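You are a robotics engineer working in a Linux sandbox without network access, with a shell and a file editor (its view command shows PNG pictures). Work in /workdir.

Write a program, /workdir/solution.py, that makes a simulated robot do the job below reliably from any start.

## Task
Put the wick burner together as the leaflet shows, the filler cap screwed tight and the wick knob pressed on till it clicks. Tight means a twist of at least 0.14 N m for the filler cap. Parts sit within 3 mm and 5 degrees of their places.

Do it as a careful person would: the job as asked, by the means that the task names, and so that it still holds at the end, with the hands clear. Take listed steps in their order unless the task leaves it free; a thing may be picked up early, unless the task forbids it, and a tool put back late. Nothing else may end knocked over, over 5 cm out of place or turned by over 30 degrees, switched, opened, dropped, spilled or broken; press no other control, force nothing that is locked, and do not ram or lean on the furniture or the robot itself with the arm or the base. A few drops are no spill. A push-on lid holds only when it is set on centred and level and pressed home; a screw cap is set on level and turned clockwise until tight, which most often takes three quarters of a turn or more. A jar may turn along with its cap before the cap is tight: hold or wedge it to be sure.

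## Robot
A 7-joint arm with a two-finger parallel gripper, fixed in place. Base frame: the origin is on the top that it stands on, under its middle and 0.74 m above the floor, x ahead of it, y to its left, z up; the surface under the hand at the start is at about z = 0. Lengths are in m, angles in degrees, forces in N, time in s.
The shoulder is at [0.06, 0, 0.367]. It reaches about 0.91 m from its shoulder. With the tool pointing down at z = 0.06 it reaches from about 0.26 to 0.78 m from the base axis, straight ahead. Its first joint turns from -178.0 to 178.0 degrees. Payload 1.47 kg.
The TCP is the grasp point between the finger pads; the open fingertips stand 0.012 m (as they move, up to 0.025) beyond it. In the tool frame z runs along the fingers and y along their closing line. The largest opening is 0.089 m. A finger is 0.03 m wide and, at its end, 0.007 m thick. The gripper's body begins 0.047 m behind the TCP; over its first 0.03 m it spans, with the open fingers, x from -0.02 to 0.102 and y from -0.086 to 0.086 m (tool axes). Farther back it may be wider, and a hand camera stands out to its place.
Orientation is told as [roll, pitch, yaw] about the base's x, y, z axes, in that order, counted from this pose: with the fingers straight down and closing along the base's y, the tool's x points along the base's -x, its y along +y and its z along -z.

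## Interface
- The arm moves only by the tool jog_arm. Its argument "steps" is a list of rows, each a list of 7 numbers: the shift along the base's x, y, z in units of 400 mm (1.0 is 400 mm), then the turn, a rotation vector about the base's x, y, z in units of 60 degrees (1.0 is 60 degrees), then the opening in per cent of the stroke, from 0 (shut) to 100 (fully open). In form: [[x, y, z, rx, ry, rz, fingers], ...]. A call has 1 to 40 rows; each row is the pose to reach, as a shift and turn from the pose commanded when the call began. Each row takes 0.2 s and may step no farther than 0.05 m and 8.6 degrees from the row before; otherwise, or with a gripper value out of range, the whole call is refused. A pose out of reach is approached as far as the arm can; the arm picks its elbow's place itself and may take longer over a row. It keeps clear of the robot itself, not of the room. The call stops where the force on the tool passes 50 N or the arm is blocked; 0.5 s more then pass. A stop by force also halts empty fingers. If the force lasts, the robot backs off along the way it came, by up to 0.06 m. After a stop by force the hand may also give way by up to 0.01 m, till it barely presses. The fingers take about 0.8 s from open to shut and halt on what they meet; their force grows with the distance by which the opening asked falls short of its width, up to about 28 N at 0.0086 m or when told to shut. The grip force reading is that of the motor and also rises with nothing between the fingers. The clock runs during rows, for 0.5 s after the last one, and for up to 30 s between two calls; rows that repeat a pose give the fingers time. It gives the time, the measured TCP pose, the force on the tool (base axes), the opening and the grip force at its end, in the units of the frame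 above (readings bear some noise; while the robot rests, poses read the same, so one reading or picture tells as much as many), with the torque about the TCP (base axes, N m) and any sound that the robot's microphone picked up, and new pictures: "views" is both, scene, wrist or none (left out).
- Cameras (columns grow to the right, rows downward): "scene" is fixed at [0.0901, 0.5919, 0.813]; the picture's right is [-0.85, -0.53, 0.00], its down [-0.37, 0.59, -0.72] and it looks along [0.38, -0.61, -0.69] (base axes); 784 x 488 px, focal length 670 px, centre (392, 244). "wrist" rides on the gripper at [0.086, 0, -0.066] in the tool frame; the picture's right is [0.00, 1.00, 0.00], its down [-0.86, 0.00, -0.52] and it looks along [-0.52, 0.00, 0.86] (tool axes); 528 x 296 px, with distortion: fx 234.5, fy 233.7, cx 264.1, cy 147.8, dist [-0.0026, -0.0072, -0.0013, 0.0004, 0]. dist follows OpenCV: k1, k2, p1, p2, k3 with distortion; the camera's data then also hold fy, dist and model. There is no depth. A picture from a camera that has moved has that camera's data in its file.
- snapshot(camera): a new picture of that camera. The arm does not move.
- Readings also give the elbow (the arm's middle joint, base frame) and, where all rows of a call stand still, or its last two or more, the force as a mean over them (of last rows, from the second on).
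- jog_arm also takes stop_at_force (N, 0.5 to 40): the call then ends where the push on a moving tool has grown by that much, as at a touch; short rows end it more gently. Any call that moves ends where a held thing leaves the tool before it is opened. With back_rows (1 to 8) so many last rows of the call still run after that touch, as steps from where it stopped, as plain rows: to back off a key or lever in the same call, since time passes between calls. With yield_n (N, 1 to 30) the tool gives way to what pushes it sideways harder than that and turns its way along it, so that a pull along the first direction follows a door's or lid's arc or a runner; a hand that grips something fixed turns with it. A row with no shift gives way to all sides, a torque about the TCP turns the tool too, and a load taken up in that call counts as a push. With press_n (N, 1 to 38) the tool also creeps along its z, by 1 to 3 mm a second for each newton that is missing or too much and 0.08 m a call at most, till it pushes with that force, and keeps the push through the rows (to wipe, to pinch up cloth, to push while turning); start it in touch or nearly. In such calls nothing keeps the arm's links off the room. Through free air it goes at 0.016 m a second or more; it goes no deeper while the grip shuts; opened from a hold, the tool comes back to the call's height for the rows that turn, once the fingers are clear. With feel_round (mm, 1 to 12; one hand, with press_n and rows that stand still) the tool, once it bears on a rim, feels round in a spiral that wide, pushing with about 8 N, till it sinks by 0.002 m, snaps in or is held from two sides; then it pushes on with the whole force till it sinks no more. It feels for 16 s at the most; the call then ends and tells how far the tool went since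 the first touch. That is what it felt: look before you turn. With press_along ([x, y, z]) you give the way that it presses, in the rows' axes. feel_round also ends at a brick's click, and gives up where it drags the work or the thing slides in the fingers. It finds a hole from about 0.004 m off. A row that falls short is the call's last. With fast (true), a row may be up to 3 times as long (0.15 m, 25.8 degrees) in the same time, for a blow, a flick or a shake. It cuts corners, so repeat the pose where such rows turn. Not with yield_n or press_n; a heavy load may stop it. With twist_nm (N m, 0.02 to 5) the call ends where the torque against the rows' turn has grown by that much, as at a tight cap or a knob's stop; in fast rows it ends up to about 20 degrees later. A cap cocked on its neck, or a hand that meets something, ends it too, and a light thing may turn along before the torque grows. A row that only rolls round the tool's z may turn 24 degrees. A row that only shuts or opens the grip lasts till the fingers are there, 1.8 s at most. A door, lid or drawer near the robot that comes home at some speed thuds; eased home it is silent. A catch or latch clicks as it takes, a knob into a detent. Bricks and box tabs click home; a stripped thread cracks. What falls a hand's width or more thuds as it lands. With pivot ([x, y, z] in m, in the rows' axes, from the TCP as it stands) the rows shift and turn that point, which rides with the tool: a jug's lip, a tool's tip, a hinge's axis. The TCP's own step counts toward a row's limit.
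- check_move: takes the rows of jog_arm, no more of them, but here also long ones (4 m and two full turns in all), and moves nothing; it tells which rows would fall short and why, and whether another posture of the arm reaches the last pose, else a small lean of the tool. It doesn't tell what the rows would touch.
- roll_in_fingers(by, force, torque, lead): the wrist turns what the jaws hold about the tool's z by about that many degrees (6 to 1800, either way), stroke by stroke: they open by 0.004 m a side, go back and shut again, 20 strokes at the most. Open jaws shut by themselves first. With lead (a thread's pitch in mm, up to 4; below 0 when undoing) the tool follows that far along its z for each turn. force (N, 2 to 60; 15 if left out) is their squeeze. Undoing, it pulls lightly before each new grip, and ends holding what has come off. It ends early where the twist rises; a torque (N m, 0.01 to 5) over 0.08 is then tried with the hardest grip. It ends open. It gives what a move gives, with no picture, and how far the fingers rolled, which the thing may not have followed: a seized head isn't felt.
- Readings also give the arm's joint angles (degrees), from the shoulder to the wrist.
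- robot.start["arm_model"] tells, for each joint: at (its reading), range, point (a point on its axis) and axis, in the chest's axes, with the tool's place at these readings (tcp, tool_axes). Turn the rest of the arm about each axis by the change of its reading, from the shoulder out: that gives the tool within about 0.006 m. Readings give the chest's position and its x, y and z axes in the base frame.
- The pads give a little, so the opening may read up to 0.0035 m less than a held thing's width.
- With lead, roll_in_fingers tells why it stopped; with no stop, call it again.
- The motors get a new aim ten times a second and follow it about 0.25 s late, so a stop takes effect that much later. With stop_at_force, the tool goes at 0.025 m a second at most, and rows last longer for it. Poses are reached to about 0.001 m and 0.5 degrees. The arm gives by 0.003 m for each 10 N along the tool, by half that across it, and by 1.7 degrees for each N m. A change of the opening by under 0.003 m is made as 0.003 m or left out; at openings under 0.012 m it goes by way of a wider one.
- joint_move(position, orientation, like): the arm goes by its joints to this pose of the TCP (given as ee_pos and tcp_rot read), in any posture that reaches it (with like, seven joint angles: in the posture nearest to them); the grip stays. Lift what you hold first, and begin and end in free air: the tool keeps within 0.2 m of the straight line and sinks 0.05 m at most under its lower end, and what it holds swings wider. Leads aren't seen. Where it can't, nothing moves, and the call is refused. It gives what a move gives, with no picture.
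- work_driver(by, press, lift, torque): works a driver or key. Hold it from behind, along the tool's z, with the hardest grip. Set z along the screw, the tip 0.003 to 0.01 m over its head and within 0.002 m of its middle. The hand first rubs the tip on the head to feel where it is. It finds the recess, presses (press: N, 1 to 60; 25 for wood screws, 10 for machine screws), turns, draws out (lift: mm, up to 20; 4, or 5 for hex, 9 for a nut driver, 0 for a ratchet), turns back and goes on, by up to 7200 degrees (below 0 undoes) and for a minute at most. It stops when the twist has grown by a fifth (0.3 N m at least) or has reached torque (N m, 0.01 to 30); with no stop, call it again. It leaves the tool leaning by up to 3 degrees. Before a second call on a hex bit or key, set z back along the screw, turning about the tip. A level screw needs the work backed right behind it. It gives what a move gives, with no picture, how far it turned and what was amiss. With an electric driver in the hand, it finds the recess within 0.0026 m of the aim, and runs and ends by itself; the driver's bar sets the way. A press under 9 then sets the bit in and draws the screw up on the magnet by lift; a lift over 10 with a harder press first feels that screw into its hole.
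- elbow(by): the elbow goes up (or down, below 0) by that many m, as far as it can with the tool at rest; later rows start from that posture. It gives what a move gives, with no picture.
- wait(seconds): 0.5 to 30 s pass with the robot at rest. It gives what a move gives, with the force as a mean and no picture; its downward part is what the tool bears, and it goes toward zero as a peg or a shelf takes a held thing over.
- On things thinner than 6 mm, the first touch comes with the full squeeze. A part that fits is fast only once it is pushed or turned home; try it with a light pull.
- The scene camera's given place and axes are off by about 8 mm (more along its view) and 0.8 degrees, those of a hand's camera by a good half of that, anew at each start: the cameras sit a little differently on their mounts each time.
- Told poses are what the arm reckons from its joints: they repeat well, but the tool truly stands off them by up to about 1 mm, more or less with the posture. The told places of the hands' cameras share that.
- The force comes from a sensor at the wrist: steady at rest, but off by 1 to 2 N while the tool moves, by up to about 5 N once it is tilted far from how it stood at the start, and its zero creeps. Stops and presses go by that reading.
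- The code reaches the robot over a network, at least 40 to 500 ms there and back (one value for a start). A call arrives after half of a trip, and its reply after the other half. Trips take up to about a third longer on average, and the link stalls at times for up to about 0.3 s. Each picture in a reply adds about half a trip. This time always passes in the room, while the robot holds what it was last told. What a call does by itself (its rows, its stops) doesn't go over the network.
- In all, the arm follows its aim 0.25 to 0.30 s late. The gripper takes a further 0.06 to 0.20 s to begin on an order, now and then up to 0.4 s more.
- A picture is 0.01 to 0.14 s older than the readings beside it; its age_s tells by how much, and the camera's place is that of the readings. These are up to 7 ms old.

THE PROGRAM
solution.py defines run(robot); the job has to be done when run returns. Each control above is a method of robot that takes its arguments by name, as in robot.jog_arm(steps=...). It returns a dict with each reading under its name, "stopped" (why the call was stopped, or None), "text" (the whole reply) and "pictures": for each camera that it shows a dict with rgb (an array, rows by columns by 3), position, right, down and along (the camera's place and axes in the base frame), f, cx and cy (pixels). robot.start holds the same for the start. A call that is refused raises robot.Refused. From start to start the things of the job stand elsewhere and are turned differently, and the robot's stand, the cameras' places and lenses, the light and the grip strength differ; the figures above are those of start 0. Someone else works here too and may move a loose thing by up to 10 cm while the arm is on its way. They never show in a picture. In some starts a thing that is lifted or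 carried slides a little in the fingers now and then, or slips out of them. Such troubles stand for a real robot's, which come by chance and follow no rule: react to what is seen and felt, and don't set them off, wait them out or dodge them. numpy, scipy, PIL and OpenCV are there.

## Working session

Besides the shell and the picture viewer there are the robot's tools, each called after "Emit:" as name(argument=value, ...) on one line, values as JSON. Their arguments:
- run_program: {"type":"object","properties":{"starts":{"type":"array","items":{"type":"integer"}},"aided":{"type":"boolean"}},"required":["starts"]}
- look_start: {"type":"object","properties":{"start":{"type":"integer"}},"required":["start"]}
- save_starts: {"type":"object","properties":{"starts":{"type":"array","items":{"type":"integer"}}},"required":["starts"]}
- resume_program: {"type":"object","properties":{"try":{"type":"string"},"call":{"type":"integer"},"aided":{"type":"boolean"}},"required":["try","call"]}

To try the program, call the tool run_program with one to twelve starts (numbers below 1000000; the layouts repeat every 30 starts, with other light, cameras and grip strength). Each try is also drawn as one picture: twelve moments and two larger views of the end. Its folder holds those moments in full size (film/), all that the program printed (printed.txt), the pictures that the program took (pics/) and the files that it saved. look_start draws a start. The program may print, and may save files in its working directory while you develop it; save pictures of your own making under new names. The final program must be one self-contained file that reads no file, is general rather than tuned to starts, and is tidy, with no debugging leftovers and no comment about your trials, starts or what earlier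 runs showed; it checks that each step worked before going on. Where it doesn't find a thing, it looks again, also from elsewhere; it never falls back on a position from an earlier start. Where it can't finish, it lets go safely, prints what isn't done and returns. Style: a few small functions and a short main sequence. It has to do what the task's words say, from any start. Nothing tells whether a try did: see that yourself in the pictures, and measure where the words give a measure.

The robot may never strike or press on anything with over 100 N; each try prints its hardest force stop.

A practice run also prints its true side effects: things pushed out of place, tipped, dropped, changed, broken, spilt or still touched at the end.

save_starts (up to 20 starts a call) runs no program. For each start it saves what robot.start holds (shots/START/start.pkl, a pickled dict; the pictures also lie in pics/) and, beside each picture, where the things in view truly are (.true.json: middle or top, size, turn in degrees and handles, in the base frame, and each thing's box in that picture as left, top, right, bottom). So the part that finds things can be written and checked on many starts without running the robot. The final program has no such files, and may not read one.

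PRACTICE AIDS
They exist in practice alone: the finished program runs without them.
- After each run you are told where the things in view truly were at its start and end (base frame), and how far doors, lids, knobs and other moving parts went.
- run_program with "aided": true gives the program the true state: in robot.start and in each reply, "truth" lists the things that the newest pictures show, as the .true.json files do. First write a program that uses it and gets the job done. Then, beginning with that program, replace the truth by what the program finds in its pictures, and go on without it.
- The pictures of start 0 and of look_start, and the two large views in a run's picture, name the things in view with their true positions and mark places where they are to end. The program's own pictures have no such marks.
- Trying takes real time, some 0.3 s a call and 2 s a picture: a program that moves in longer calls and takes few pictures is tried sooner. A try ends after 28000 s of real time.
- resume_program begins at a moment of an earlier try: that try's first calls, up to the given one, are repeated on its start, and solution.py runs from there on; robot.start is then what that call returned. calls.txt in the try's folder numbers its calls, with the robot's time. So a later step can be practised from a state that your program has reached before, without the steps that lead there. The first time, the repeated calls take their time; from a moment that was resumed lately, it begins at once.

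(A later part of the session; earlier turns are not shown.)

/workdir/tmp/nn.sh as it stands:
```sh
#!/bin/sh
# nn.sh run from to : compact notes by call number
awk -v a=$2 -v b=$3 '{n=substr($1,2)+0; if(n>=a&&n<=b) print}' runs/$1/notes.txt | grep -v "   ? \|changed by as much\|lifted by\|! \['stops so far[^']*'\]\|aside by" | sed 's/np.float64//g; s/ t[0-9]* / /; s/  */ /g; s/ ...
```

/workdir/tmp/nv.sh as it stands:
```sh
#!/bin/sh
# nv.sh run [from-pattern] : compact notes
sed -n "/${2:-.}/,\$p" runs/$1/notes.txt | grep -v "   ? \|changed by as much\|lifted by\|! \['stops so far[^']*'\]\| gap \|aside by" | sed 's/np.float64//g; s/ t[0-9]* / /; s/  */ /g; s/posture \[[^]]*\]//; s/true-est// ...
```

Emit:
run_program(starts=[0,1,7,9,15,17,20,36,42,52], aided=true)

```text
start 0: the program ran to its end; ended at 1471 s after 789 calls; force stops 0; side effects: none; picture: runs/034_start0/film.png
truly, at the start (base frame, m): stove tank middle [0.501, -0.11, 0.086], turned 171.0 degrees; stove wick middle [0.367, 0.105, 0.025], turned -174.0 degrees; stove wick middle [0.331, 0.101, 0.025], turned -174.0 degrees; stove wick middle [0.295, 0.097, 0.025], turned -174.0 degrees; stove wick middle [0.371, 0.069, 0.025], turned -174.0 degrees; stove wick middle [0.335, 0.065, 0.025], turned -174.0 degrees; stove wick middle [0.299, 0.061, 0.025], turned -174.0 degrees; narrow burner sleeve middle [0.647, 0.085, 0.036], turned -175.0 degrees; flame spreader middle [0.733, 0.088, 0.012], turned -157.0 degrees; wide burner sleeve middle [0.687, -0.095, 0.039], turned -179.0 degrees; wind shield middle [0.258, -0.111, 0.049], turned 175.0 degrees; pan support middle [0.851, -0.244, 0.013], turned 164.0 degrees; filler cap middle [0.822, 0.021, 0.009], turned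 -162.0 degrees; wick knob middle [0.205, 0.031, 0.011], turned -149.0 degrees; wick holder middle [0.333, 0.083, 0.011], turned -174.0 degrees
truly, at the end (base frame, m): stove tank middle [0.501, -0.11, 0.086], turned 171.0 degrees; stove wick middle [0.367, 0.105, 0.025], turned -174.0 degrees; stove wick middle [0.331, 0.101, 0.025], turned -174.0 degrees; stove wick middle [0.295, 0.097, 0.025], turned -174.0 degrees; stove wick middle [0.371, 0.069, 0.025], turned -174.0 degrees; stove wick middle [0.335, 0.065, 0.025], turned -174.0 degrees; stove wick middle [0.685, -0.359, 0.021], turned 66.0 degrees; narrow burner sleeve middle [0.286, -0.211, 0.036], turned 89.0 degrees; flame spreader middle [0.733, 0.088, 0.012], turned -157.0 degrees; wide burner sleeve middle [0.687, -0.095, 0.039], turned -179.0 degrees; wind shield middle [0.034, -0.389, 0.049], turned 38.0 degrees; pan support middle [0.851, -0.244, 0.013], turned 164.0 degrees; filler cap middle [0.822, 0.021, 0.009], turned -162.0 degrees
wick 1: the wick 1 has slipped away
wick knob: the wick knob has slipped away
wick knob: it is out of reach
wick knob: the wick knob is not to be seen
wick knob: the grip missed
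wick knob: it is out of reach
wick knob: it is out of reach
wick knob: it is out of reach
wick knob: it is out of reach
NOT DONE the wick knob could not be fitted
narrow sleeve: the narrow sleeve has slipped away
narrow sleeve: it is out of reach
wind shield: the wind shield has slipped away

start 1: the program ran to its end; ended at 2138 s after 835 calls; force stops 0; side effects: none; picture: runs/034_start1/film.png
truly, at the start (base frame, m): stove tank middle [0.513, -0.093, 0.086], turned 179.0 degrees; stove wick middle [0.327, 0.056, 0.025], turned -176.0 degrees; stove wick middle [0.291, 0.054, 0.025], turned -176.0 degrees; stove wick middle [0.256, 0.051, 0.025], turned -176.0 degrees; stove wick middle [0.33, 0.021, 0.025], turned -176.0 degrees; stove wick middle [0.294, 0.018, 0.025], turned -176.0 degrees; stove wick middle [0.258, 0.015, 0.025], turned -176.0 degrees; narrow burner sleeve middle [0.571, 0.087, 0.036], turned -163.0 degrees; flame spreader middle [0.705, 0.091, 0.012], turned -155.0 degrees; wide burner sleeve middle [0.681, -0.085, 0.039], turned -179.0 degrees; wind shield middle [0.285, -0.168, 0.049], turned 179.0 degrees; pan support middle [0.857, -0.179, 0.013], turned 151.0 degrees; filler cap middle [0.731, 0.002, 0.009], turned -176.0 degrees; wick knob middle [0.233, -0.064, 0.011], turned -158.0 degrees; wick holder middle [0.293, 0.036, 0.011], turned -176.0 degrees
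truly, at the end (base frame, m): stove tank middle [0.513, -0.093, 0.086], turned 179.0 degrees; stove wick middle [0.327, 0.056, 0.025], turned -176.0 degrees; stove wick middle [0.291, 0.054, 0.025], turned -176.0 degrees; stove wick middle [0.256, 0.051, 0.025], turned -176.0 degrees; stove wick middle [0.33, 0.021, 0.025], turned -176.0 degrees; stove wick middle [0.294, 0.018, 0.025], turned -176.0 degrees; stove wick middle [0.241, -0.448, 0.007], turned -108.0 degrees; narrow burner sleeve middle [0.566, -0.264, 0.036], turned 9.0 degrees; flame spreader middle [0.705, 0.091, 0.012], turned -155.0 degrees; wide burner sleeve middle [0.681, -0.085, 0.039], turned -179.0 degrees; wind shield middle [0.076, -0.39, 0.049], turned -142.0 degrees; pan support middle [0.857, -0.179, 0.013], turned 151.0 degrees; filler cap middle [0.731, 0.002, 0.009], turned -176.0 degrees; wick knob middle [0.702, -0.183, 0.011], turned -71.0 degrees; leaflet middle [0.465, -0.422, 0.133], turned 179.0 degrees
wick 1: the wick 1 has slipped away
wick 1: the wick 1 has slipped away
wick 1: the wick 1 is not to be seen
wick 1: the wick 1 is not to be seen
wick 1: the wick 1 is not to be seen
wick 1: the wick 1 is not to be seen
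wick 1: it is out of reach
wick 1: it is out of reach
NOT DONE the wick 1 could not be fitted
wick knob: the wick knob has slipped away
narrow sleeve: the narrow sleeve has slipped away
wind shield: the wind shield has slipped away

start 7: the program ran to its end; ended at 1849 s after 771 calls; force stops 0; side effects: none; picture: runs/034_start7/film.png
truly, at the start (base frame, m): stove tank middle [0.507, -0.041, 0.086], turned -172.0 degrees; stove wick middle [0.33, 0.038, 0.025], turned -170.0 degrees; stove wick middle [0.294, 0.032, 0.025], turned -170.0 degrees; stove wick middle [0.259, 0.026, 0.025], turned -170.0 degrees; stove wick middle [0.336, 0.002, 0.025], turned -170.0 degrees; stove wick middle [0.3, -0.004, 0.025], turned -170.0 degrees; stove wick middle [0.265, -0.01, 0.025], turned -170.0 degrees; narrow burner sleeve middle [0.701, 0.009, 0.036], turned -175.0 degrees; flame spreader middle [0.708, 0.084, 0.012], turned -175.0 degrees; wide burner sleeve middle [0.697, -0.1, 0.039], turned -173.0 degrees; wind shield middle [0.286, -0.158, 0.049], turned -173.0 degrees; pan support middle [0.864, -0.231, 0.013], turned -165.0 degrees; filler cap middle [0.841, -0.091, 0.009], turned -141.0 degrees; wick knob middle [0.179, -0.107, 0.011], turned 158.0 degrees; wick holder middle [0.297, 0.014, 0.011], turned -170.0 degrees
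truly, at the end (base frame, m): stove tank middle [0.518, -0.042, 0.086], turned -166.0 degrees; stove wick middle [0.33, 0.038, 0.025], turned -170.0 degrees; stove wick middle [0.294, 0.032, 0.025], turned -170.0 degrees; stove wick middle [0.259, 0.026, 0.025], turned -170.0 degrees; stove wick middle [0.336, 0.002, 0.025], turned -170.0 degrees; stove wick middle [0.3, -0.004, 0.025], turned -170.0 degrees; stove wick middle [0.514, -0.233, 0.021], turned 178.0 degrees; narrow burner sleeve middle [0.781, -0.014, 0.036], turned -81.0 degrees; flame spreader middle [0.708, 0.084, 0.012], turned -175.0 degrees; wide burner sleeve middle [0.697, -0.1, 0.039], turned -173.0 degrees; wind shield middle [0.684, -0.293, 0.049], turned 108.0 degrees; pan support middle [0.864, -0.231, 0.013], turned -165.0 degrees; filler cap middle [0.627, -0.198, 0.009], turned -122.0 degrees; wick knob middle [0.562, -0.194, 0.011], turned 93.0 degrees; leaflet middle [0.361, -0.376, 0.133], turned 172.0 degrees; wick holder middle [0.297, 0.014, 0.011], turned -170.0 degrees
wick 1: the wick 1 has slipped away
wick knob: the wick knob has slipped away
narrow sleeve: the narrow sleeve has slipped away
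filler cap: the filler cap has slipped away

start 9: the program ran to its end; ended at 1030 s after 537 calls; force stops 0; side effects: none; picture: runs/034_start9/film.png
truly, at the start (base frame, m): stove tank middle [0.496, -0.108, 0.086], turned 174.0 degrees; stove wick middle [0.339, 0.014, 0.025], turned 174.0 degrees; stove wick middle [0.303, 0.017, 0.025], turned 174.0 degrees; stove wick middle [0.267, 0.021, 0.025], turned 174.0 degrees; stove wick middle [0.335, -0.022, 0.025], turned 174.0 degrees; stove wick middle [0.299, -0.019, 0.025], turned 174.0 degrees; stove wick middle [0.263, -0.015, 0.025], turned 174.0 degrees; narrow burner sleeve middle [0.546, 0.075, 0.036], turned -148.0 degrees; flame spreader middle [0.644, 0.1, 0.012], turned -174.0 degrees; wide burner sleeve middle [0.678, -0.098, 0.039], turned 177.0 degrees; wind shield middle [0.267, -0.157, 0.049], turned 170.0 degrees; pan support middle [0.837, -0.227, 0.013], turned 171.0 degrees; filler cap middle [0.755, 0.113, 0.009], turned -175.0 degrees; wick knob middle [0.153, -0.032, 0.011], turned -176.0 degrees; wick holder middle [0.301, -0.001, 0.011], turned 174.0 degrees
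truly, at the end (base frame, m): 
wick 1: the wick 1 has slipped away
wick 1: the wick 1 has slipped away
wick knob: the wick knob has slipped away
narrow sleeve: the narrow sleeve has slipped away
flame spreader: the flame spreader has slipped away
flame spreader: it is not where it was
flame spreader: the fingers do not get round it
flame spreader: the fingers do not get round it
flame spreader: it is not where it was
flame spreader: it is not where it was
flame spreader: the fingers do not get round it
flame spreader: the fingers do not get round it
NOT DONE the flame spreader could not be fitted

start 15: the program ran to its end; ended at 2361 s after 1030 calls; force stops 0; side effects: none; picture: runs/034_start15/film.png
truly, at the start (base frame, m): stove tank middle [0.516, -0.029, 0.086], turned -179.0 degrees; stove wick middle [0.318, 0.085, 0.025], turned -179.0 degrees; stove wick middle [0.282, 0.084, 0.025], turned -179.0 degrees; stove wick middle [0.246, 0.083, 0.025], turned -179.0 degrees; stove wick middle [0.318, 0.049, 0.025], turned -179.0 degrees; stove wick middle [0.282, 0.048, 0.025], turned -179.0 degrees; stove wick middle [0.246, 0.047, 0.025], turned -179.0 degrees; narrow burner sleeve middle [0.665, -0.025, 0.036], turned -179.0 degrees; flame spreader middle [0.709, 0.087, 0.012], turned -169.0 degrees; wide burner sleeve middle [0.691, -0.132, 0.039], turned 179.0 degrees; wind shield middle [0.256, -0.156, 0.049], turned 163.0 degrees; pan support middle [0.853, -0.18, 0.013], turned -169.0 degrees; filler cap middle [0.828, 0.066, 0.009], turned 172.0 degrees; wick knob middle [0.157, 0.028, 0.011], turned -160.0 degrees; leaflet middle [0.466, -0.382, 0.133], turned -176.0 degrees; wick holder middle [0.282, 0.066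, 0.011], turned -179.0 degrees
truly, at the end (base frame, m): stove tank middle [0.516, -0.029, 0.086], turned -179.0 degrees; stove wick middle [0.451, -0.223, 0.021], turned 21.0 degrees; stove wick middle [0.282, 0.084, 0.025], turned -179.0 degrees; stove wick middle [0.246, 0.083, 0.025], turned -179.0 degrees; stove wick middle [0.318, 0.049, 0.025], turned -179.0 degrees; stove wick middle [0.282, 0.048, 0.025], turned -179.0 degrees; stove wick middle [0.246, 0.047, 0.025], turned -179.0 degrees; narrow burner sleeve middle [0.374, -0.269, 0.024], turned -94.0 degrees; flame spreader middle [0.369, -0.188, 0.012], turned 136.0 degrees; wide burner sleeve middle [0.691, -0.131, 0.039], turned 179.0 degrees; wind shield middle [0.254, -0.156, 0.049], turned 163.0 degrees; pan support middle [0.938, -0.211, 0.013], turned -164.0 degrees; filler cap middle [0.828, 0.066, 0.009], turned 172.0 degrees; wick knob middle [0.59, -0.21, 0.011], turned 175.0 degrees; leaflet middle [0.466, -0.382, 0.133], turned -176.0 degrees
wick 1: the wick 1 has slipped away
wick 1: the wick 1 has slipped away
wick 1: the wick 1 has slipped away
wick knob: the wick knob has slipped away
narrow sleeve: the narrow sleeve has slipped away
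narrow sleeve: the narrow sleeve is not to be seen
narrow sleeve: it is out of reach
narrow sleeve: it is out of reach
narrow sleeve: the narrow sleeve is not to be seen
narrow sleeve: it is out of reach
narrow sleeve: it is out of reach
narrow sleeve: the narrow sleeve is not to be seen
NOT DONE the narrow sleeve could not be fitted
flame spreader: the flame spreader has slipped away
flame spreader: the fingers do not get round it
flame spreader: the fingers do not get round it
flame spreader: the fingers do not get round it
flame spreader: the fingers do not get round it
flame spreader: the fingers do not get round it
flame spreader: the fingers do not get round it
flame spreader: the fingers do not get round it
NOT DONE the flame spreader could not be fitted

start 17: the program ran to its end; ended at 2655 s after 1205 calls; force stops 0; side effects: none; picture: runs/034_start17/film.png
truly, at the start (base frame, m): stove tank middle [0.494, -0.041, 0.086], turned 177.0 degrees; stove wick middle [0.336, 0.069, 0.025], turned -175.0 degrees; stove wick middle [0.3, 0.066, 0.025], turned -175.0 degrees; stove wick middle [0.264, 0.063, 0.025], turned -175.0 degrees; stove wick middle [0.339, 0.033, 0.025], turned -175.0 degrees; stove wick middle [0.303, 0.03, 0.025], turned -175.0 degrees; stove wick middle [0.267, 0.027, 0.025], turned -175.0 degrees; narrow burner sleeve middle [0.668, -0.024, 0.036], turned 168.0 degrees; flame spreader middle [0.722, 0.081, 0.012], turned 174.0 degrees; wide burner sleeve middle [0.67, -0.126, 0.039], turned -177.0 degrees; wind shield middle [0.265, -0.136, 0.049], turned 158.0 degrees; pan support middle [0.88, -0.158, 0.013], turned -149.0 degrees; filler cap middle [0.792, 0.033, 0.009], turned 153.0 degrees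; wick knob middle [0.149, -0.036, 0.011], turned -177.0 degrees; leaflet middle [0.438, -0.402, 0.133], turned -171.0 degrees; wick holder middle [0.301, 0.048, 0.011], turned -175.0 degrees
truly, at the end (base frame, m): stove tank middle [0.494, -0.041, 0.086], turned 177.0 degrees; stove wick middle [0.335, 0.068, 0.025], turned -176.0 degrees; stove wick middle [0.299, 0.066, 0.025], turned -176.0 degrees; stove wick middle [0.263, 0.063, 0.025], turned -176.0 degrees; stove wick middle [0.338, 0.032, 0.025], turned -176.0 degrees; stove wick middle [0.302, 0.03, 0.025], turned -176.0 degrees; stove wick middle [0.626, 0.066, 0.021], turned -77.0 degrees; narrow burner sleeve middle [0.779, -0.042, 0.036], turned -135.0 degrees; flame spreader middle [0.256, -0.174, 0.012], turned -112.0 degrees; wide burner sleeve middle [0.67, -0.126, 0.039], turned -177.0 degrees; wind shield middle [0.732, -0.263, 0.049], turned 32.0 degrees; pan support middle [0.88, -0.158, 0.013], turned -149.0 degrees; filler cap middle [0.792, 0.033, 0.009], turned 153.0 degrees; wick knob middle [0.517, -0.242, 0.011], turned 105.0 degrees; leaflet middle [0.437, -0.408, 0.133], turned -172.0 degrees
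wick 1: the wick 1 has slipped away
wick 1: the wick 1 has slipped away
wick 1: the wick 1 has slipped away
wick 1: the wick 1 has slipped away
wick knob: the wick knob has slipped away
narrow sleeve: the narrow sleeve has slipped away
flame spreader: the flame spreader has slipped away
flame spreader: it is out of reach
flame spreader: the fingers do not get round it
flame spreader: it is not where it was
flame spreader: it is out of reach
flame spreader: the flame spreader is not to be seen
flame spreader: the flame spreader is not to be seen
flame spreader: the flame spreader is not to be seen
NOT DONE the flame spreader could not be fitted

start 20: the program ran to its end; ended at 2410 s after 1111 calls; force stops 2, the hardest at 50 N; side effects: none; picture: runs/034_start20/film.png
truly, at the start (base frame, m): stove tank middle [0.502, -0.063, 0.086], turned -175.0 degrees; stove wick middle [0.332, 0.03, 0.025], turned 160.0 degrees; stove wick middle [0.298, 0.043, 0.025], turned 160.0 degrees; stove wick middle [0.264, 0.055, 0.025], turned 160.0 degrees; stove wick middle [0.32, -0.004, 0.025], turned 160.0 degrees; stove wick middle [0.286, 0.009, 0.025], turned 160.0 degrees; stove wick middle [0.252, 0.021, 0.025], turned 160.0 degrees; narrow burner sleeve middle [0.67, 0.073, 0.036], turned -178.0 degrees; flame spreader middle [0.765, 0.078, 0.012], turned -158.0 degrees; wide burner sleeve middle [0.696, -0.131, 0.039], turned 162.0 degrees; wind shield middle [0.291, -0.12, 0.049], turned 168.0 degrees; pan support middle [0.877, -0.164, 0.013], turned 159.0 degrees; filler cap middle [0.85, 0.019, 0.009], turned 161.0 degrees; wick knob middle [0.159, 0.021, 0.011], turned 157.0 degrees; leaflet middle [0.318, -0.337, 0.133], turned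 -175.0 degrees; wick holder middle [0.292, 0.026, 0.011], turned 160.0 degrees
truly, at the end (base frame, m): stove tank middle [0.506, -0.073, 0.086], turned -166.0 degrees; stove wick middle [0.736, -0.248, 0.021], turned 105.0 degrees; stove wick middle [0.299, 0.043, 0.025], turned 160.0 degrees; stove wick middle [0.265, 0.055, 0.025], turned 160.0 degrees; stove wick middle [0.32, -0.004, 0.025], turned 160.0 degrees; stove wick middle [0.286, 0.009, 0.025], turned 160.0 degrees; stove wick middle [0.252, 0.021, 0.025], turned 160.0 degrees; narrow burner sleeve middle [0.542, -0.223, 0.024], turned 28.0 degrees; flame spreader middle [0.765, 0.078, 0.012], turned -158.0 degrees; wide burner sleeve middle [0.696, -0.131, 0.039], turned 162.0 degrees; wind shield middle [0.291, -0.12, 0.049], turned 168.0 degrees; pan support middle [0.877, -0.164, 0.013], turned 159.0 degrees; filler cap middle [0.85, 0.019, 0.009], turned 161.0 degrees; wick knob middle [0.75, -0.053, 0.011], turned 169.0 degrees; leaflet middle [0.317, -0.338, 0.133], turned -175.0 degrees; wick holder middle [0.292, 0.026, 0.011], turned 160.0 degrees
wick 1: the wick 1 has slipped away
wick 1: the wick 1 has slipped away
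wick 1: the wick 1 has slipped away
wick knob: the wick knob has slipped away
wick knob: the wick knob has slipped away
wick knob: there is no good grip
wick knob: the wick knob has slipped away
wick knob: stopped in row 9: the force on the tool passed its limit at 50 N (the readings are from after the stop); the commanded pose is now the measured one
wick knob: it is out of reach
wick knob: stopped in row 7: the force on the tool passed its limit at 50 N (the readings are from after the stop); the commanded pose is now the measured one
wick knob: the wick knob has slipped away
NOT DONE the wick knob could not be fitted
narrow sleeve: the narrow sleeve has slipped away
narrow sleeve: it is out of reach
narrow sleeve: it is out of reach
narrow sleeve: it is out of reach
narrow sleeve: it is out of reach
narrow sleeve: it is out of reach
narrow sleeve: it is out of reach
narrow sleeve: it is out of reach
NOT DONE the narrow sleeve could not be fitted

start 36: the program crashed; ended at 853 s after 421 calls; force stops 0; side effects: ws shield is still touched; picture: runs/034_start36/film.png
truly, at the start (base frame, m): stove tank middle [0.287, -0.402, 0.086], turned 135.0 degrees; stove wick middle [0.259, -0.197, 0.025], turned 133.0 degrees; stove wick middle [0.234, -0.171, 0.025], turned 133.0 degrees; stove wick middle [0.209, -0.145, 0.025], turned 133.0 degrees; stove wick middle [0.233, -0.222, 0.025], turned 133.0 degrees; stove wick middle [0.208, -0.196, 0.025], turned 133.0 degrees; stove wick middle [0.183, -0.17, 0.025], turned 133.0 degrees; narrow burner sleeve middle [0.497, -0.372, 0.036], turned 168.0 degrees; flame spreader middle [0.515, -0.565, 0.012], turned 136.0 degrees; wide burner sleeve middle [0.382, -0.56, 0.039], turned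 129.0 degrees; wind shield middle [0.131, -0.283, 0.049], turned 123.0 degrees; pan support middle [0.448, -0.738, 0.013], turned 124.0 degrees; filler cap middle [0.606, -0.618, 0.009], turned 102.0 degrees; wick knob middle [0.101, -0.157, 0.011], turned 146.0 degrees; leaflet middle [0.031, -0.51, 0.133], turned 140.0 degrees; wick holder middle [0.221, -0.183, 0.011], turned 133.0 degrees
truly, at the end (base frame, m): stove tank middle [0.287, -0.402, 0.086], turned 135.0 degrees; stove wick middle [0.259, -0.197, 0.025], turned 133.0 degrees; stove wick middle [0.234, -0.171, 0.025], turned 133.0 degrees; stove wick middle [0.209, -0.145, 0.025], turned 133.0 degrees; stove wick middle [0.233, -0.222, 0.025], turned 133.0 degrees; stove wick middle [0.208, -0.196, 0.025], turned 133.0 degrees; stove wick middle [0.477, -0.473, 0.021], turned -94.0 degrees; narrow burner sleeve middle [0.467, -0.4, 0.036], turned 63.0 degrees; flame spreader middle [0.515, -0.565, 0.012], turned 136.0 degrees; wide burner sleeve middle [0.382, -0.56, 0.039], turned 129.0 degrees; wind shield middle [0.298, -0.678, 0.129], turned -143.0 degrees; pan support middle [0.448, -0.738, 0.013], turned 124.0 degrees; filler cap middle [0.606, -0.618, 0.009], turned 102.0 degrees; wick knob middle [0.547, -0.446, 0.011], turned -128.0 degrees; leaflet middle [0.031, -0.51, 0.133], turned 140.0 degrees
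wick 1: the wick 1 has slipped away
wick knob: the wick knob has slipped away
narrow sleeve: the narrow sleeve has slipped away
Traceback (most recent call last):
  File "solution.py", line 1443, in run
    fit(arm, bench, name)
    ~~~^^^^^^^^^^^^^^^^^^
  File "solution.py", line 1333, in fit
    step(arm, bench, name)
    ~~~~^^^^^^^^^^^^^^^^^^
  File "solution.py", line 1414, in place
    p = places[0]; axes = attitude(bearing(p - SHOULDER))
        ~~~~~~^^^
IndexError: list index out of range

start 42: the program ran to its end; ended at 1118 s after 528 calls; force stops 0; side effects: none; picture: runs/034_start42/film.png
truly, at the start (base frame, m): stove tank middle [0.532, -0.161, 0.086], turned 136.0 degrees; stove wick middle [0.436, -0.017, 0.025], turned 132.0 degrees; stove wick middle [0.412, 0.01, 0.025], turned 132.0 degrees; stove wick middle [0.388, 0.036, 0.025], turned 132.0 degrees; stove wick middle [0.409, -0.041, 0.025], turned 132.0 degrees; stove wick middle [0.385, -0.015, 0.025], turned 132.0 degrees; stove wick middle [0.361, 0.012, 0.025], turned 132.0 degrees; narrow burner sleeve middle [0.673, -0.255, 0.036], turned 130.0 degrees; flame spreader middle [0.754, -0.196, 0.012], turned 116.0 degrees; wide burner sleeve middle [0.575, -0.373, 0.039], turned 130.0 degrees; wind shield middle [0.275, -0.104, 0.049], turned 128.0 degrees; pan support middle [0.656, -0.566, 0.013], turned 120.0 degrees; filler cap middle [0.681, -0.343, 0.009], turned 117.0 degrees; wick knob middle [0.498, 0.077, 0.011], turned 140.0 degrees; wick holder middle [0.398, -0.002, 0.011], turned 132.0 degrees
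truly, at the end (base frame, m): 
wick 1: the wick 1 has slipped away
wick knob: the wick knob has slipped away
narrow sleeve: the narrow sleeve has slipped away
wind shield: the wind shield has slipped away

start 52: the program ran to its end; ended at 1395 s after 651 calls; force stops 0; side effects: none; picture: runs/034_start52/film.png
truly, at the start (base frame, m): stove tank middle [0.375, 0.323, 0.086], turned -135.0 degrees; stove wick middle [0.179, 0.264, 0.025], turned -101.0 degrees; stove wick middle [0.172, 0.228, 0.025], turned -101.0 degrees; stove wick middle [0.165, 0.193, 0.025], turned -101.0 degrees; stove wick middle [0.214, 0.257, 0.025], turned -101.0 degrees; stove wick middle [0.207, 0.222, 0.025], turned -101.0 degrees; stove wick middle [0.2, 0.186, 0.025], turned -101.0 degrees; narrow burner sleeve middle [0.496, 0.457, 0.036], turned -156.0 degrees; flame spreader middle [0.607, 0.41, 0.012], turned -148.0 degrees; wide burner sleeve middle [0.582, 0.276, 0.039], turned -140.0 degrees; wind shield middle [0.282, 0.093, 0.049], turned -150.0 degrees; pan support middle [0.762, 0.446, 0.013], turned -141.0 degrees; filler cap middle [0.477, 0.573, 0.009], turned -156.0 degrees; wick knob middle [0.173, 0.024, 0.011], turned -174.0 degrees; leaflet middle [0.544, -0.054, 0.133], turned -138.0 degrees; wick holder middle [0.189, 0.225, 0.011], turned -101.0 degrees
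truly, at the end (base frame, m): stove tank middle [0.375, 0.323, 0.086], turned -135.0 degrees; stove wick middle [0.179, 0.264, 0.025], turned -101.0 degrees; stove wick middle [0.172, 0.228, 0.025], turned -101.0 degrees; stove wick middle [0.165, 0.193, 0.025], turned -101.0 degrees; stove wick middle [0.214, 0.257, 0.025], turned -101.0 degrees; stove wick middle [0.207, 0.222, 0.025], turned -101.0 degrees; stove wick middle [0.702, 0.256, 0.021], turned -144.0 degrees; narrow burner sleeve middle [0.765, 0.146, 0.036], turned -7.0 degrees; flame spreader middle [0.607, 0.41, 0.012], turned -148.0 degrees; wide burner sleeve middle [0.583, 0.279, 0.039], turned -140.0 degrees; wind shield middle [0.562, 0.516, 0.049], turned -142.0 degrees; pan support middle [0.762, 0.446, 0.013], turned -141.0 degrees; filler cap middle [0.477, 0.573, 0.009], turned -156.0 degrees; wick knob middle [0.66, 0.343, 0.011], turned -133.0 degrees; wick holder middle [0.189, 0.225, 0.011], turned -101.0 degrees
wick 1: the wick 1 has slipped away
wick knob: the fingers do not get round it
wick knob: the wick knob has slipped away
narrow sleeve: the narrow sleeve has slipped away
wind shield: the wind shield has slipped away
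```

```bash
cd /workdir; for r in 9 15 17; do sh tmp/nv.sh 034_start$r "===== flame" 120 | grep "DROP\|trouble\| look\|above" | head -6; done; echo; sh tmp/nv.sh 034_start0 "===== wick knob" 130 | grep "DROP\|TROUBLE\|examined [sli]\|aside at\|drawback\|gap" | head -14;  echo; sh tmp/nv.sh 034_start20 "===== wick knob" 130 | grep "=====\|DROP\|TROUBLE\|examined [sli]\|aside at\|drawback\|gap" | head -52
```

```text
#427 flame spreader above 0.74 [0.644 0.101 0. ]  [ 0.3 -0.8 0. ] tilt 0 yaw -174.0 [ 0. 0. 84.] (old)
#430 flame spreader look 0.71 drawback 0 width 21 [0.644 0.101 0. ]  [ 0.2 -1.2 0. ] tilt 0 yaw -174.0 [ 0. 0. 84.] (old
#439 FORCED DROP flame spreader [ 0.3922 -0.2311 0.2538]
#440 flame spreader trouble [0.644 0.101 0. ]  [ 0.2 -1.2 0. ] tilt 0 yaw -174.0 [ 0. 0. 84.] (old)
#445 flame spreader above 0.55 [ 0.342 -0.101 0. ]  [302.1 200.9 0. ] tilt 0 yaw -174.0 [ 0. 0. 84.] (old)
#449 flame spreader look 0.23 drawback 0 width 21 [ 0.35 -0.105 0. ]  [294.3 205.1 0. ] tilt 0 yaw -174.0 [ 0. 0. 84.] (
#916 flame spreader above 0.68 [0.71 0.087 0. ]  [-1.1 -0.3 0. ] tilt 0 yaw -169.0 [ 0. 0. 91.4] 
#919 flame spreader look 0.68 drawback 0 width 21 [0.709 0.087 0. ]  [ 0.4 -0.1 0. ] tilt 0 yaw -169.0 [ 0. 0. 91.4] 
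#928 FORCED DROP flame spreader [ 0.331 -0.171 0.1852]
#929 flame spreader trouble [0.709 0.087 0. ]  [-340.6 -272.1 0. ] tilt 180 yaw 135.0 [ 0. 0. 91.4] 
#935 flame spreader above 0.68 [ 0.366 -0.182 0. ]  [ 2.1 -3. 0. ] tilt 180 yaw 135.0 [ 0. 0. 91.4] 
#938 flame spreader look 0.60 drawback 0 width 21 [ 0.365 -0.183 0. ]  [ 3.3 -2.2 0. ] tilt 180 yaw 135.0 [ 0. 0. 91.4] 
#920 flame spreader above 0.68 [0.722 0.081 0. ]  [ 0.3 -0.3 0. ] tilt 0 yaw 174.0 [ 0. 0. 86.1] 
#923 flame spreader look 0.67 drawback 0 width 21 [0.721 0.081 0. ]  [1. 0.3 0. ] tilt 0 yaw 174.0 [ 0. 0. 86.1] 
#933 FORCED DROP flame spreader [ 0.2277 -0.1935 0.1758]
#934 flame spreader trouble [0.721 0.081 0. ]  [-465. -255.7 0. ] tilt 180 yaw -114.0 [ 0. 0. 86.1] 
#940 flame spreader above 0.15 [ 0.445 -0.115 0. ]  [-189.4 -59.5 0. ] tilt 180 yaw -114.0 [ 0. 0. 86.1] 
#943 flame spreader above 0.16 [0.248 0.048 0. ]  [ 8. -222.8 0. ] tilt 180 yaw -114.0 [ 0. 0. 86.1] 

#219 wick knob look 0.60 drawback 0 width 26 [0.206 0.031 0. ]  [-1. -0.3 0. ] tilt 0 yaw -149.0 [ 0. 0. 80.7] 
#229 aside at [ 0.5725 -0.2494 0. 0. 0. 60. ]
#243 wick knob look 0.54 drawback 0 width 26 [ 0.574 -0.249 0. ]  [-0.6 -0.4 0. ] tilt 0 yaw -169.0 [ 0. 0. 60.] 
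#252 FORCED DROP wick knob [0.3538 0.0031 0.1803]
#252 TROUBLE wick knob the wick knob has slipped away
#263 wick knob examined lying [ 0.031 -0.109 0. ]  [74.4 47.2 -7. ] tilt 79 yaw -135.0 [ 0. 0. 123.8] 
#288 wick knob examined lying [ 0.113 -0.07 0. ]  [-7.8 8.4 -7. ] tilt 79 yaw -135.0 [ -0. -0. -171.6] 
#303 TROUBLE wick knob it is out of reach
#334 wick knob examined standing [ 0.138 -0.082 0. ]  [-33.3 20.2 -7. ] tilt 79 yaw -135.0 [ 0. 0. 37.5] 
#367 wick knob examined standing [ 0.069 -0.211 0. ]  [ 35.6 149.3 -7. ] tilt 79 yaw -135.0 [ 0. 0. 162.1] 
#367 TROUBLE wick knob the wick knob is not to be seen
#399 wick knob examined lying [ 0.107 -0.059 0. ]  [-1.7 -2.7 -7. ] tilt 79 yaw -135.0 [ 0. 0. 23.4] 
#413 wind shield look 0.81 drawback 0 width 5 [ 0.258 -0.11 0. ]  [-0.4 -0.6 0. ] tilt 0 yaw 175.0 [ 0. 0. 80.7] 
#422 aside at [ 0.6722 -0.2467 0. 0. 0. 80. ]

#381 ===== wick knob
#398 wick knob look 0.64 drawback 0 width 26 [0.16 0.022 0. ]  [-1.4 -0.8 0. ] tilt 0 yaw 157.0 [ 0. 0. 95.2] 
#408 aside at [ 0.5954 -0.1956 0. 0. 0. 0. ]
#422 wick knob look 0.58 drawback 0 width 26 [ 0.596 -0.196 0. ]  [0.1 0.1 0. ] tilt 0 yaw 59.0 [0. 0. 0.] 
#430 FORCED DROP wick knob [ 0.4599 -0.2022 0.2451]
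#430 TROUBLE wick knob the wick knob has slipped away
#453 wick knob examined inverted [ 0.423 -0.211 0. ]  [172.6 13.6 80. ] tilt 0 yaw 59.0 [0. 0. 4.3] (old)
#456 wick knob look 0.41 drawback 152 width 26 [ 0.422 -0.21 0. ]  [173.6 13.5 80. ] tilt 0 yaw 59.0 [0. 0. 4.3] (old)
#461 TROUBLE wick knob the wick knob has slipped away
#486 wick knob examined lying [ 0.381 -0.199 0. ]  [-2.5 0.9 -7. ] tilt 49 yaw -45.0 [ 0. 0. 39.1] 
#490 wick knob look 0.47 drawback 224 width 26 [ 0.382 -0.198 0. ]  [-2.7 -0.4 -7. ] tilt 49 yaw -45.0 [ 0. 0. 39.7] 
#499 aside at [ 0.7068 -0.3164 0. 0. 0. 60. ]
#518 wick knob examined lying [ 0.706 -0.318 0. ]  [-0.5 -0.2 -7. ] tilt 49 yaw -24.0 [ 0. 0. -84.2] 
#523 wick knob look 0.59 drawback 352 width 26 [ 0.707 -0.317 0. ]  [-1.1 -1. -7. ] tilt 49 yaw -24.0 [ 0. 0. -78.4] 
#532 aside at [ 0.5805 -0.2324 0. 0. 0. 340. ]
#558 wick knob examined lying [ 0.582 -0.232 0. ]  [-2.3 -1.1 -7. ] tilt 49 yaw 32.0 [ 0. 0. 67.2] 
#562 wick knob look 0.54 drawback 224 width 26 [ 0.583 -0.232 0. ]  [-2.7 -0.7 -7. ] tilt 49 yaw 32.0 [ 0. 0. 73.8] 
#571 aside at [ 0.7795 -0.0259 0. 0. 0. 80. ]
#588 wick knob examined lying [ 0.779 -0.024 0. ]  [-2.4 -3.3 -7. ] tilt 49 yaw 38.0 [ 0. 0. 169.6] 
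#592 wick knob look 0.45 drawback 176 width 26 [ 0.779 -0.023 0. ]  [-2.5 -3.9 -7. ] tilt 49 yaw 38.0 [ 0. 0. 168.7] 
#604 aside at [ 0.6439 -0.2367 0. 0. 0. 220. ]
#634 wick knob examined lying [ 0.646 -0.238 0. ]  [-1.4 -2. -7. ] tilt 49 yaw 89.0 [ 0. 0. 163.2] 
#639 wick knob look 0.54 drawback 224 width 26 [ 0.645 -0.239 0. ]  [-0.4 -1. -7. ] tilt 49 yaw 89.0 [ 0. 0. 166.7] 
#648 aside at [ 0.6896 -0.0227 0. 0. 0. 60. ]
#679 wick knob examined lying [ 0.69 -0.023 0. ]  [-1.7 -0.7 -7. ] tilt 49 yaw -18.0 [ 0. 0. 58.1] 
#683 wick knob look 0.39 drawback 152 width 26 [ 0.688 -0.022 0. ]  [ 0.3 -1.8 -7. ] tilt 49 yaw -18.0 [ 0. 0. 51.] 
#689 TROUBLE wick knob there is no good grip
#694 aside at [ 0.6832 -0.25 0.0096 47.5885 -56.8807 -87.3223]
#729 wick knob examined lying [ 0.674 -0.248 0. ]  [-1.2 -1.1 -7. ] tilt 79 yaw -70.0 [ 0. 0. 134.4] 
#735 wick knob look 0.59 drawback 224 width 26 [ 0.674 -0.249 0. ]  [-0.9 -0.4 -7. ] tilt 79 yaw -70.0 [ 0. 0. 129.9] 
#746 TROUBLE wick knob the wick knob has slipped away
#763 TROUBLE wick knob stopped in row 9: the force on the tool passed its limit at 50 N (the readings are from after the stop); th
#775 wick knob examined lying [ 0.451 -0.158 0. ]  [354. 144.1 -2. ] tilt 78 yaw -21.0 [ 0. 0. 71.5] 
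#775 TROUBLE wick knob it is out of reach
#809 wick knob examined lying [ 0.803 -0.015 0. ]  [ 1.8 1.3 -2. ] tilt 78 yaw -21.0 [ 0. 0. 84.1] 
#813 wick knob look 0.50 drawback 92 width 26 [ 0.807 -0.014 0. ]  [-1.7 0.4 -2. ] tilt 78 yaw -21.0 [ 0. 0. 79.9] 
#822 aside at [ 0.4084 0.0451 0.0096 28.6453 78.2374 120.4734]
#853 wick knob examined lying [0.414 0.057 0. ]  [-1.1 -0.6 -7. ] tilt 79 yaw 30.0 [ -0. -0. -131.9] 
#856 TROUBLE wick knob stopped in row 7: the force on the tool passed its limit at 50 N (the readings are from after the stop); th
#884 wick knob examined lying [0.414 0.057 0. ]  [-1.2 -0.7 -7. ] tilt 79 yaw 30.0 [ -0. -0. -131.6] 
#888 wick knob look 0.52 drawback 92 width 26 [0.414 0.057 0. ]  [-1.1 -0.8 -7. ] tilt 79 yaw 30.0 [ -0. -0. -130.8] 
#897 aside at [ 0.5906 -0.391 0.0096 28.5517 78.341 120.6533]
#912 wick knob examined standing [ 0.601 -0.378 0. ]  [-1.5 -0.7 0. ] tilt 0 yaw -101.0 [ -0. -0. -130.8] 
#916 wick knob look 0.60 drawback 0 width 26 [ 0.602 -0.378 0. ]  [-1.8 -0.9 0. ] tilt 0 yaw -101.0 [ -0. -0. -130.8] 
#925 aside at [ 0.6889 -0.0371 0. 0. 0. 260. ]
#940 wick knob look 0.55 drawback 0 width 26 [ 0.69 -0.035 0. ]  [-0.3 -1.6 0. ] tilt 0 yaw -70.0 [ -0. -0. -100.] 
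#948 TROUBLE wick knob the wick knob has slipped away
#951 ===== narrow sleeve
#959 narrow sleeve look 0.53 drawback 0 width 48 [0.671 0.074 0. ]  [-0.9 -0.8 0. ] tilt 0 yaw -178.0 [ 0. 0. 95.2] 
#968 FORCED DROP narrow sleeve [ 0.5686 -0.2263 0.1704]
#968 TROUBLE narrow sleeve the narrow sleeve has slipped away
#985 narrow sleeve examined lying [ 0.541 -0.223 0. ]  [ 0.5 -0. -4. ] tilt 90 yaw 28.0 [ 0. 0. 208.3] 
```

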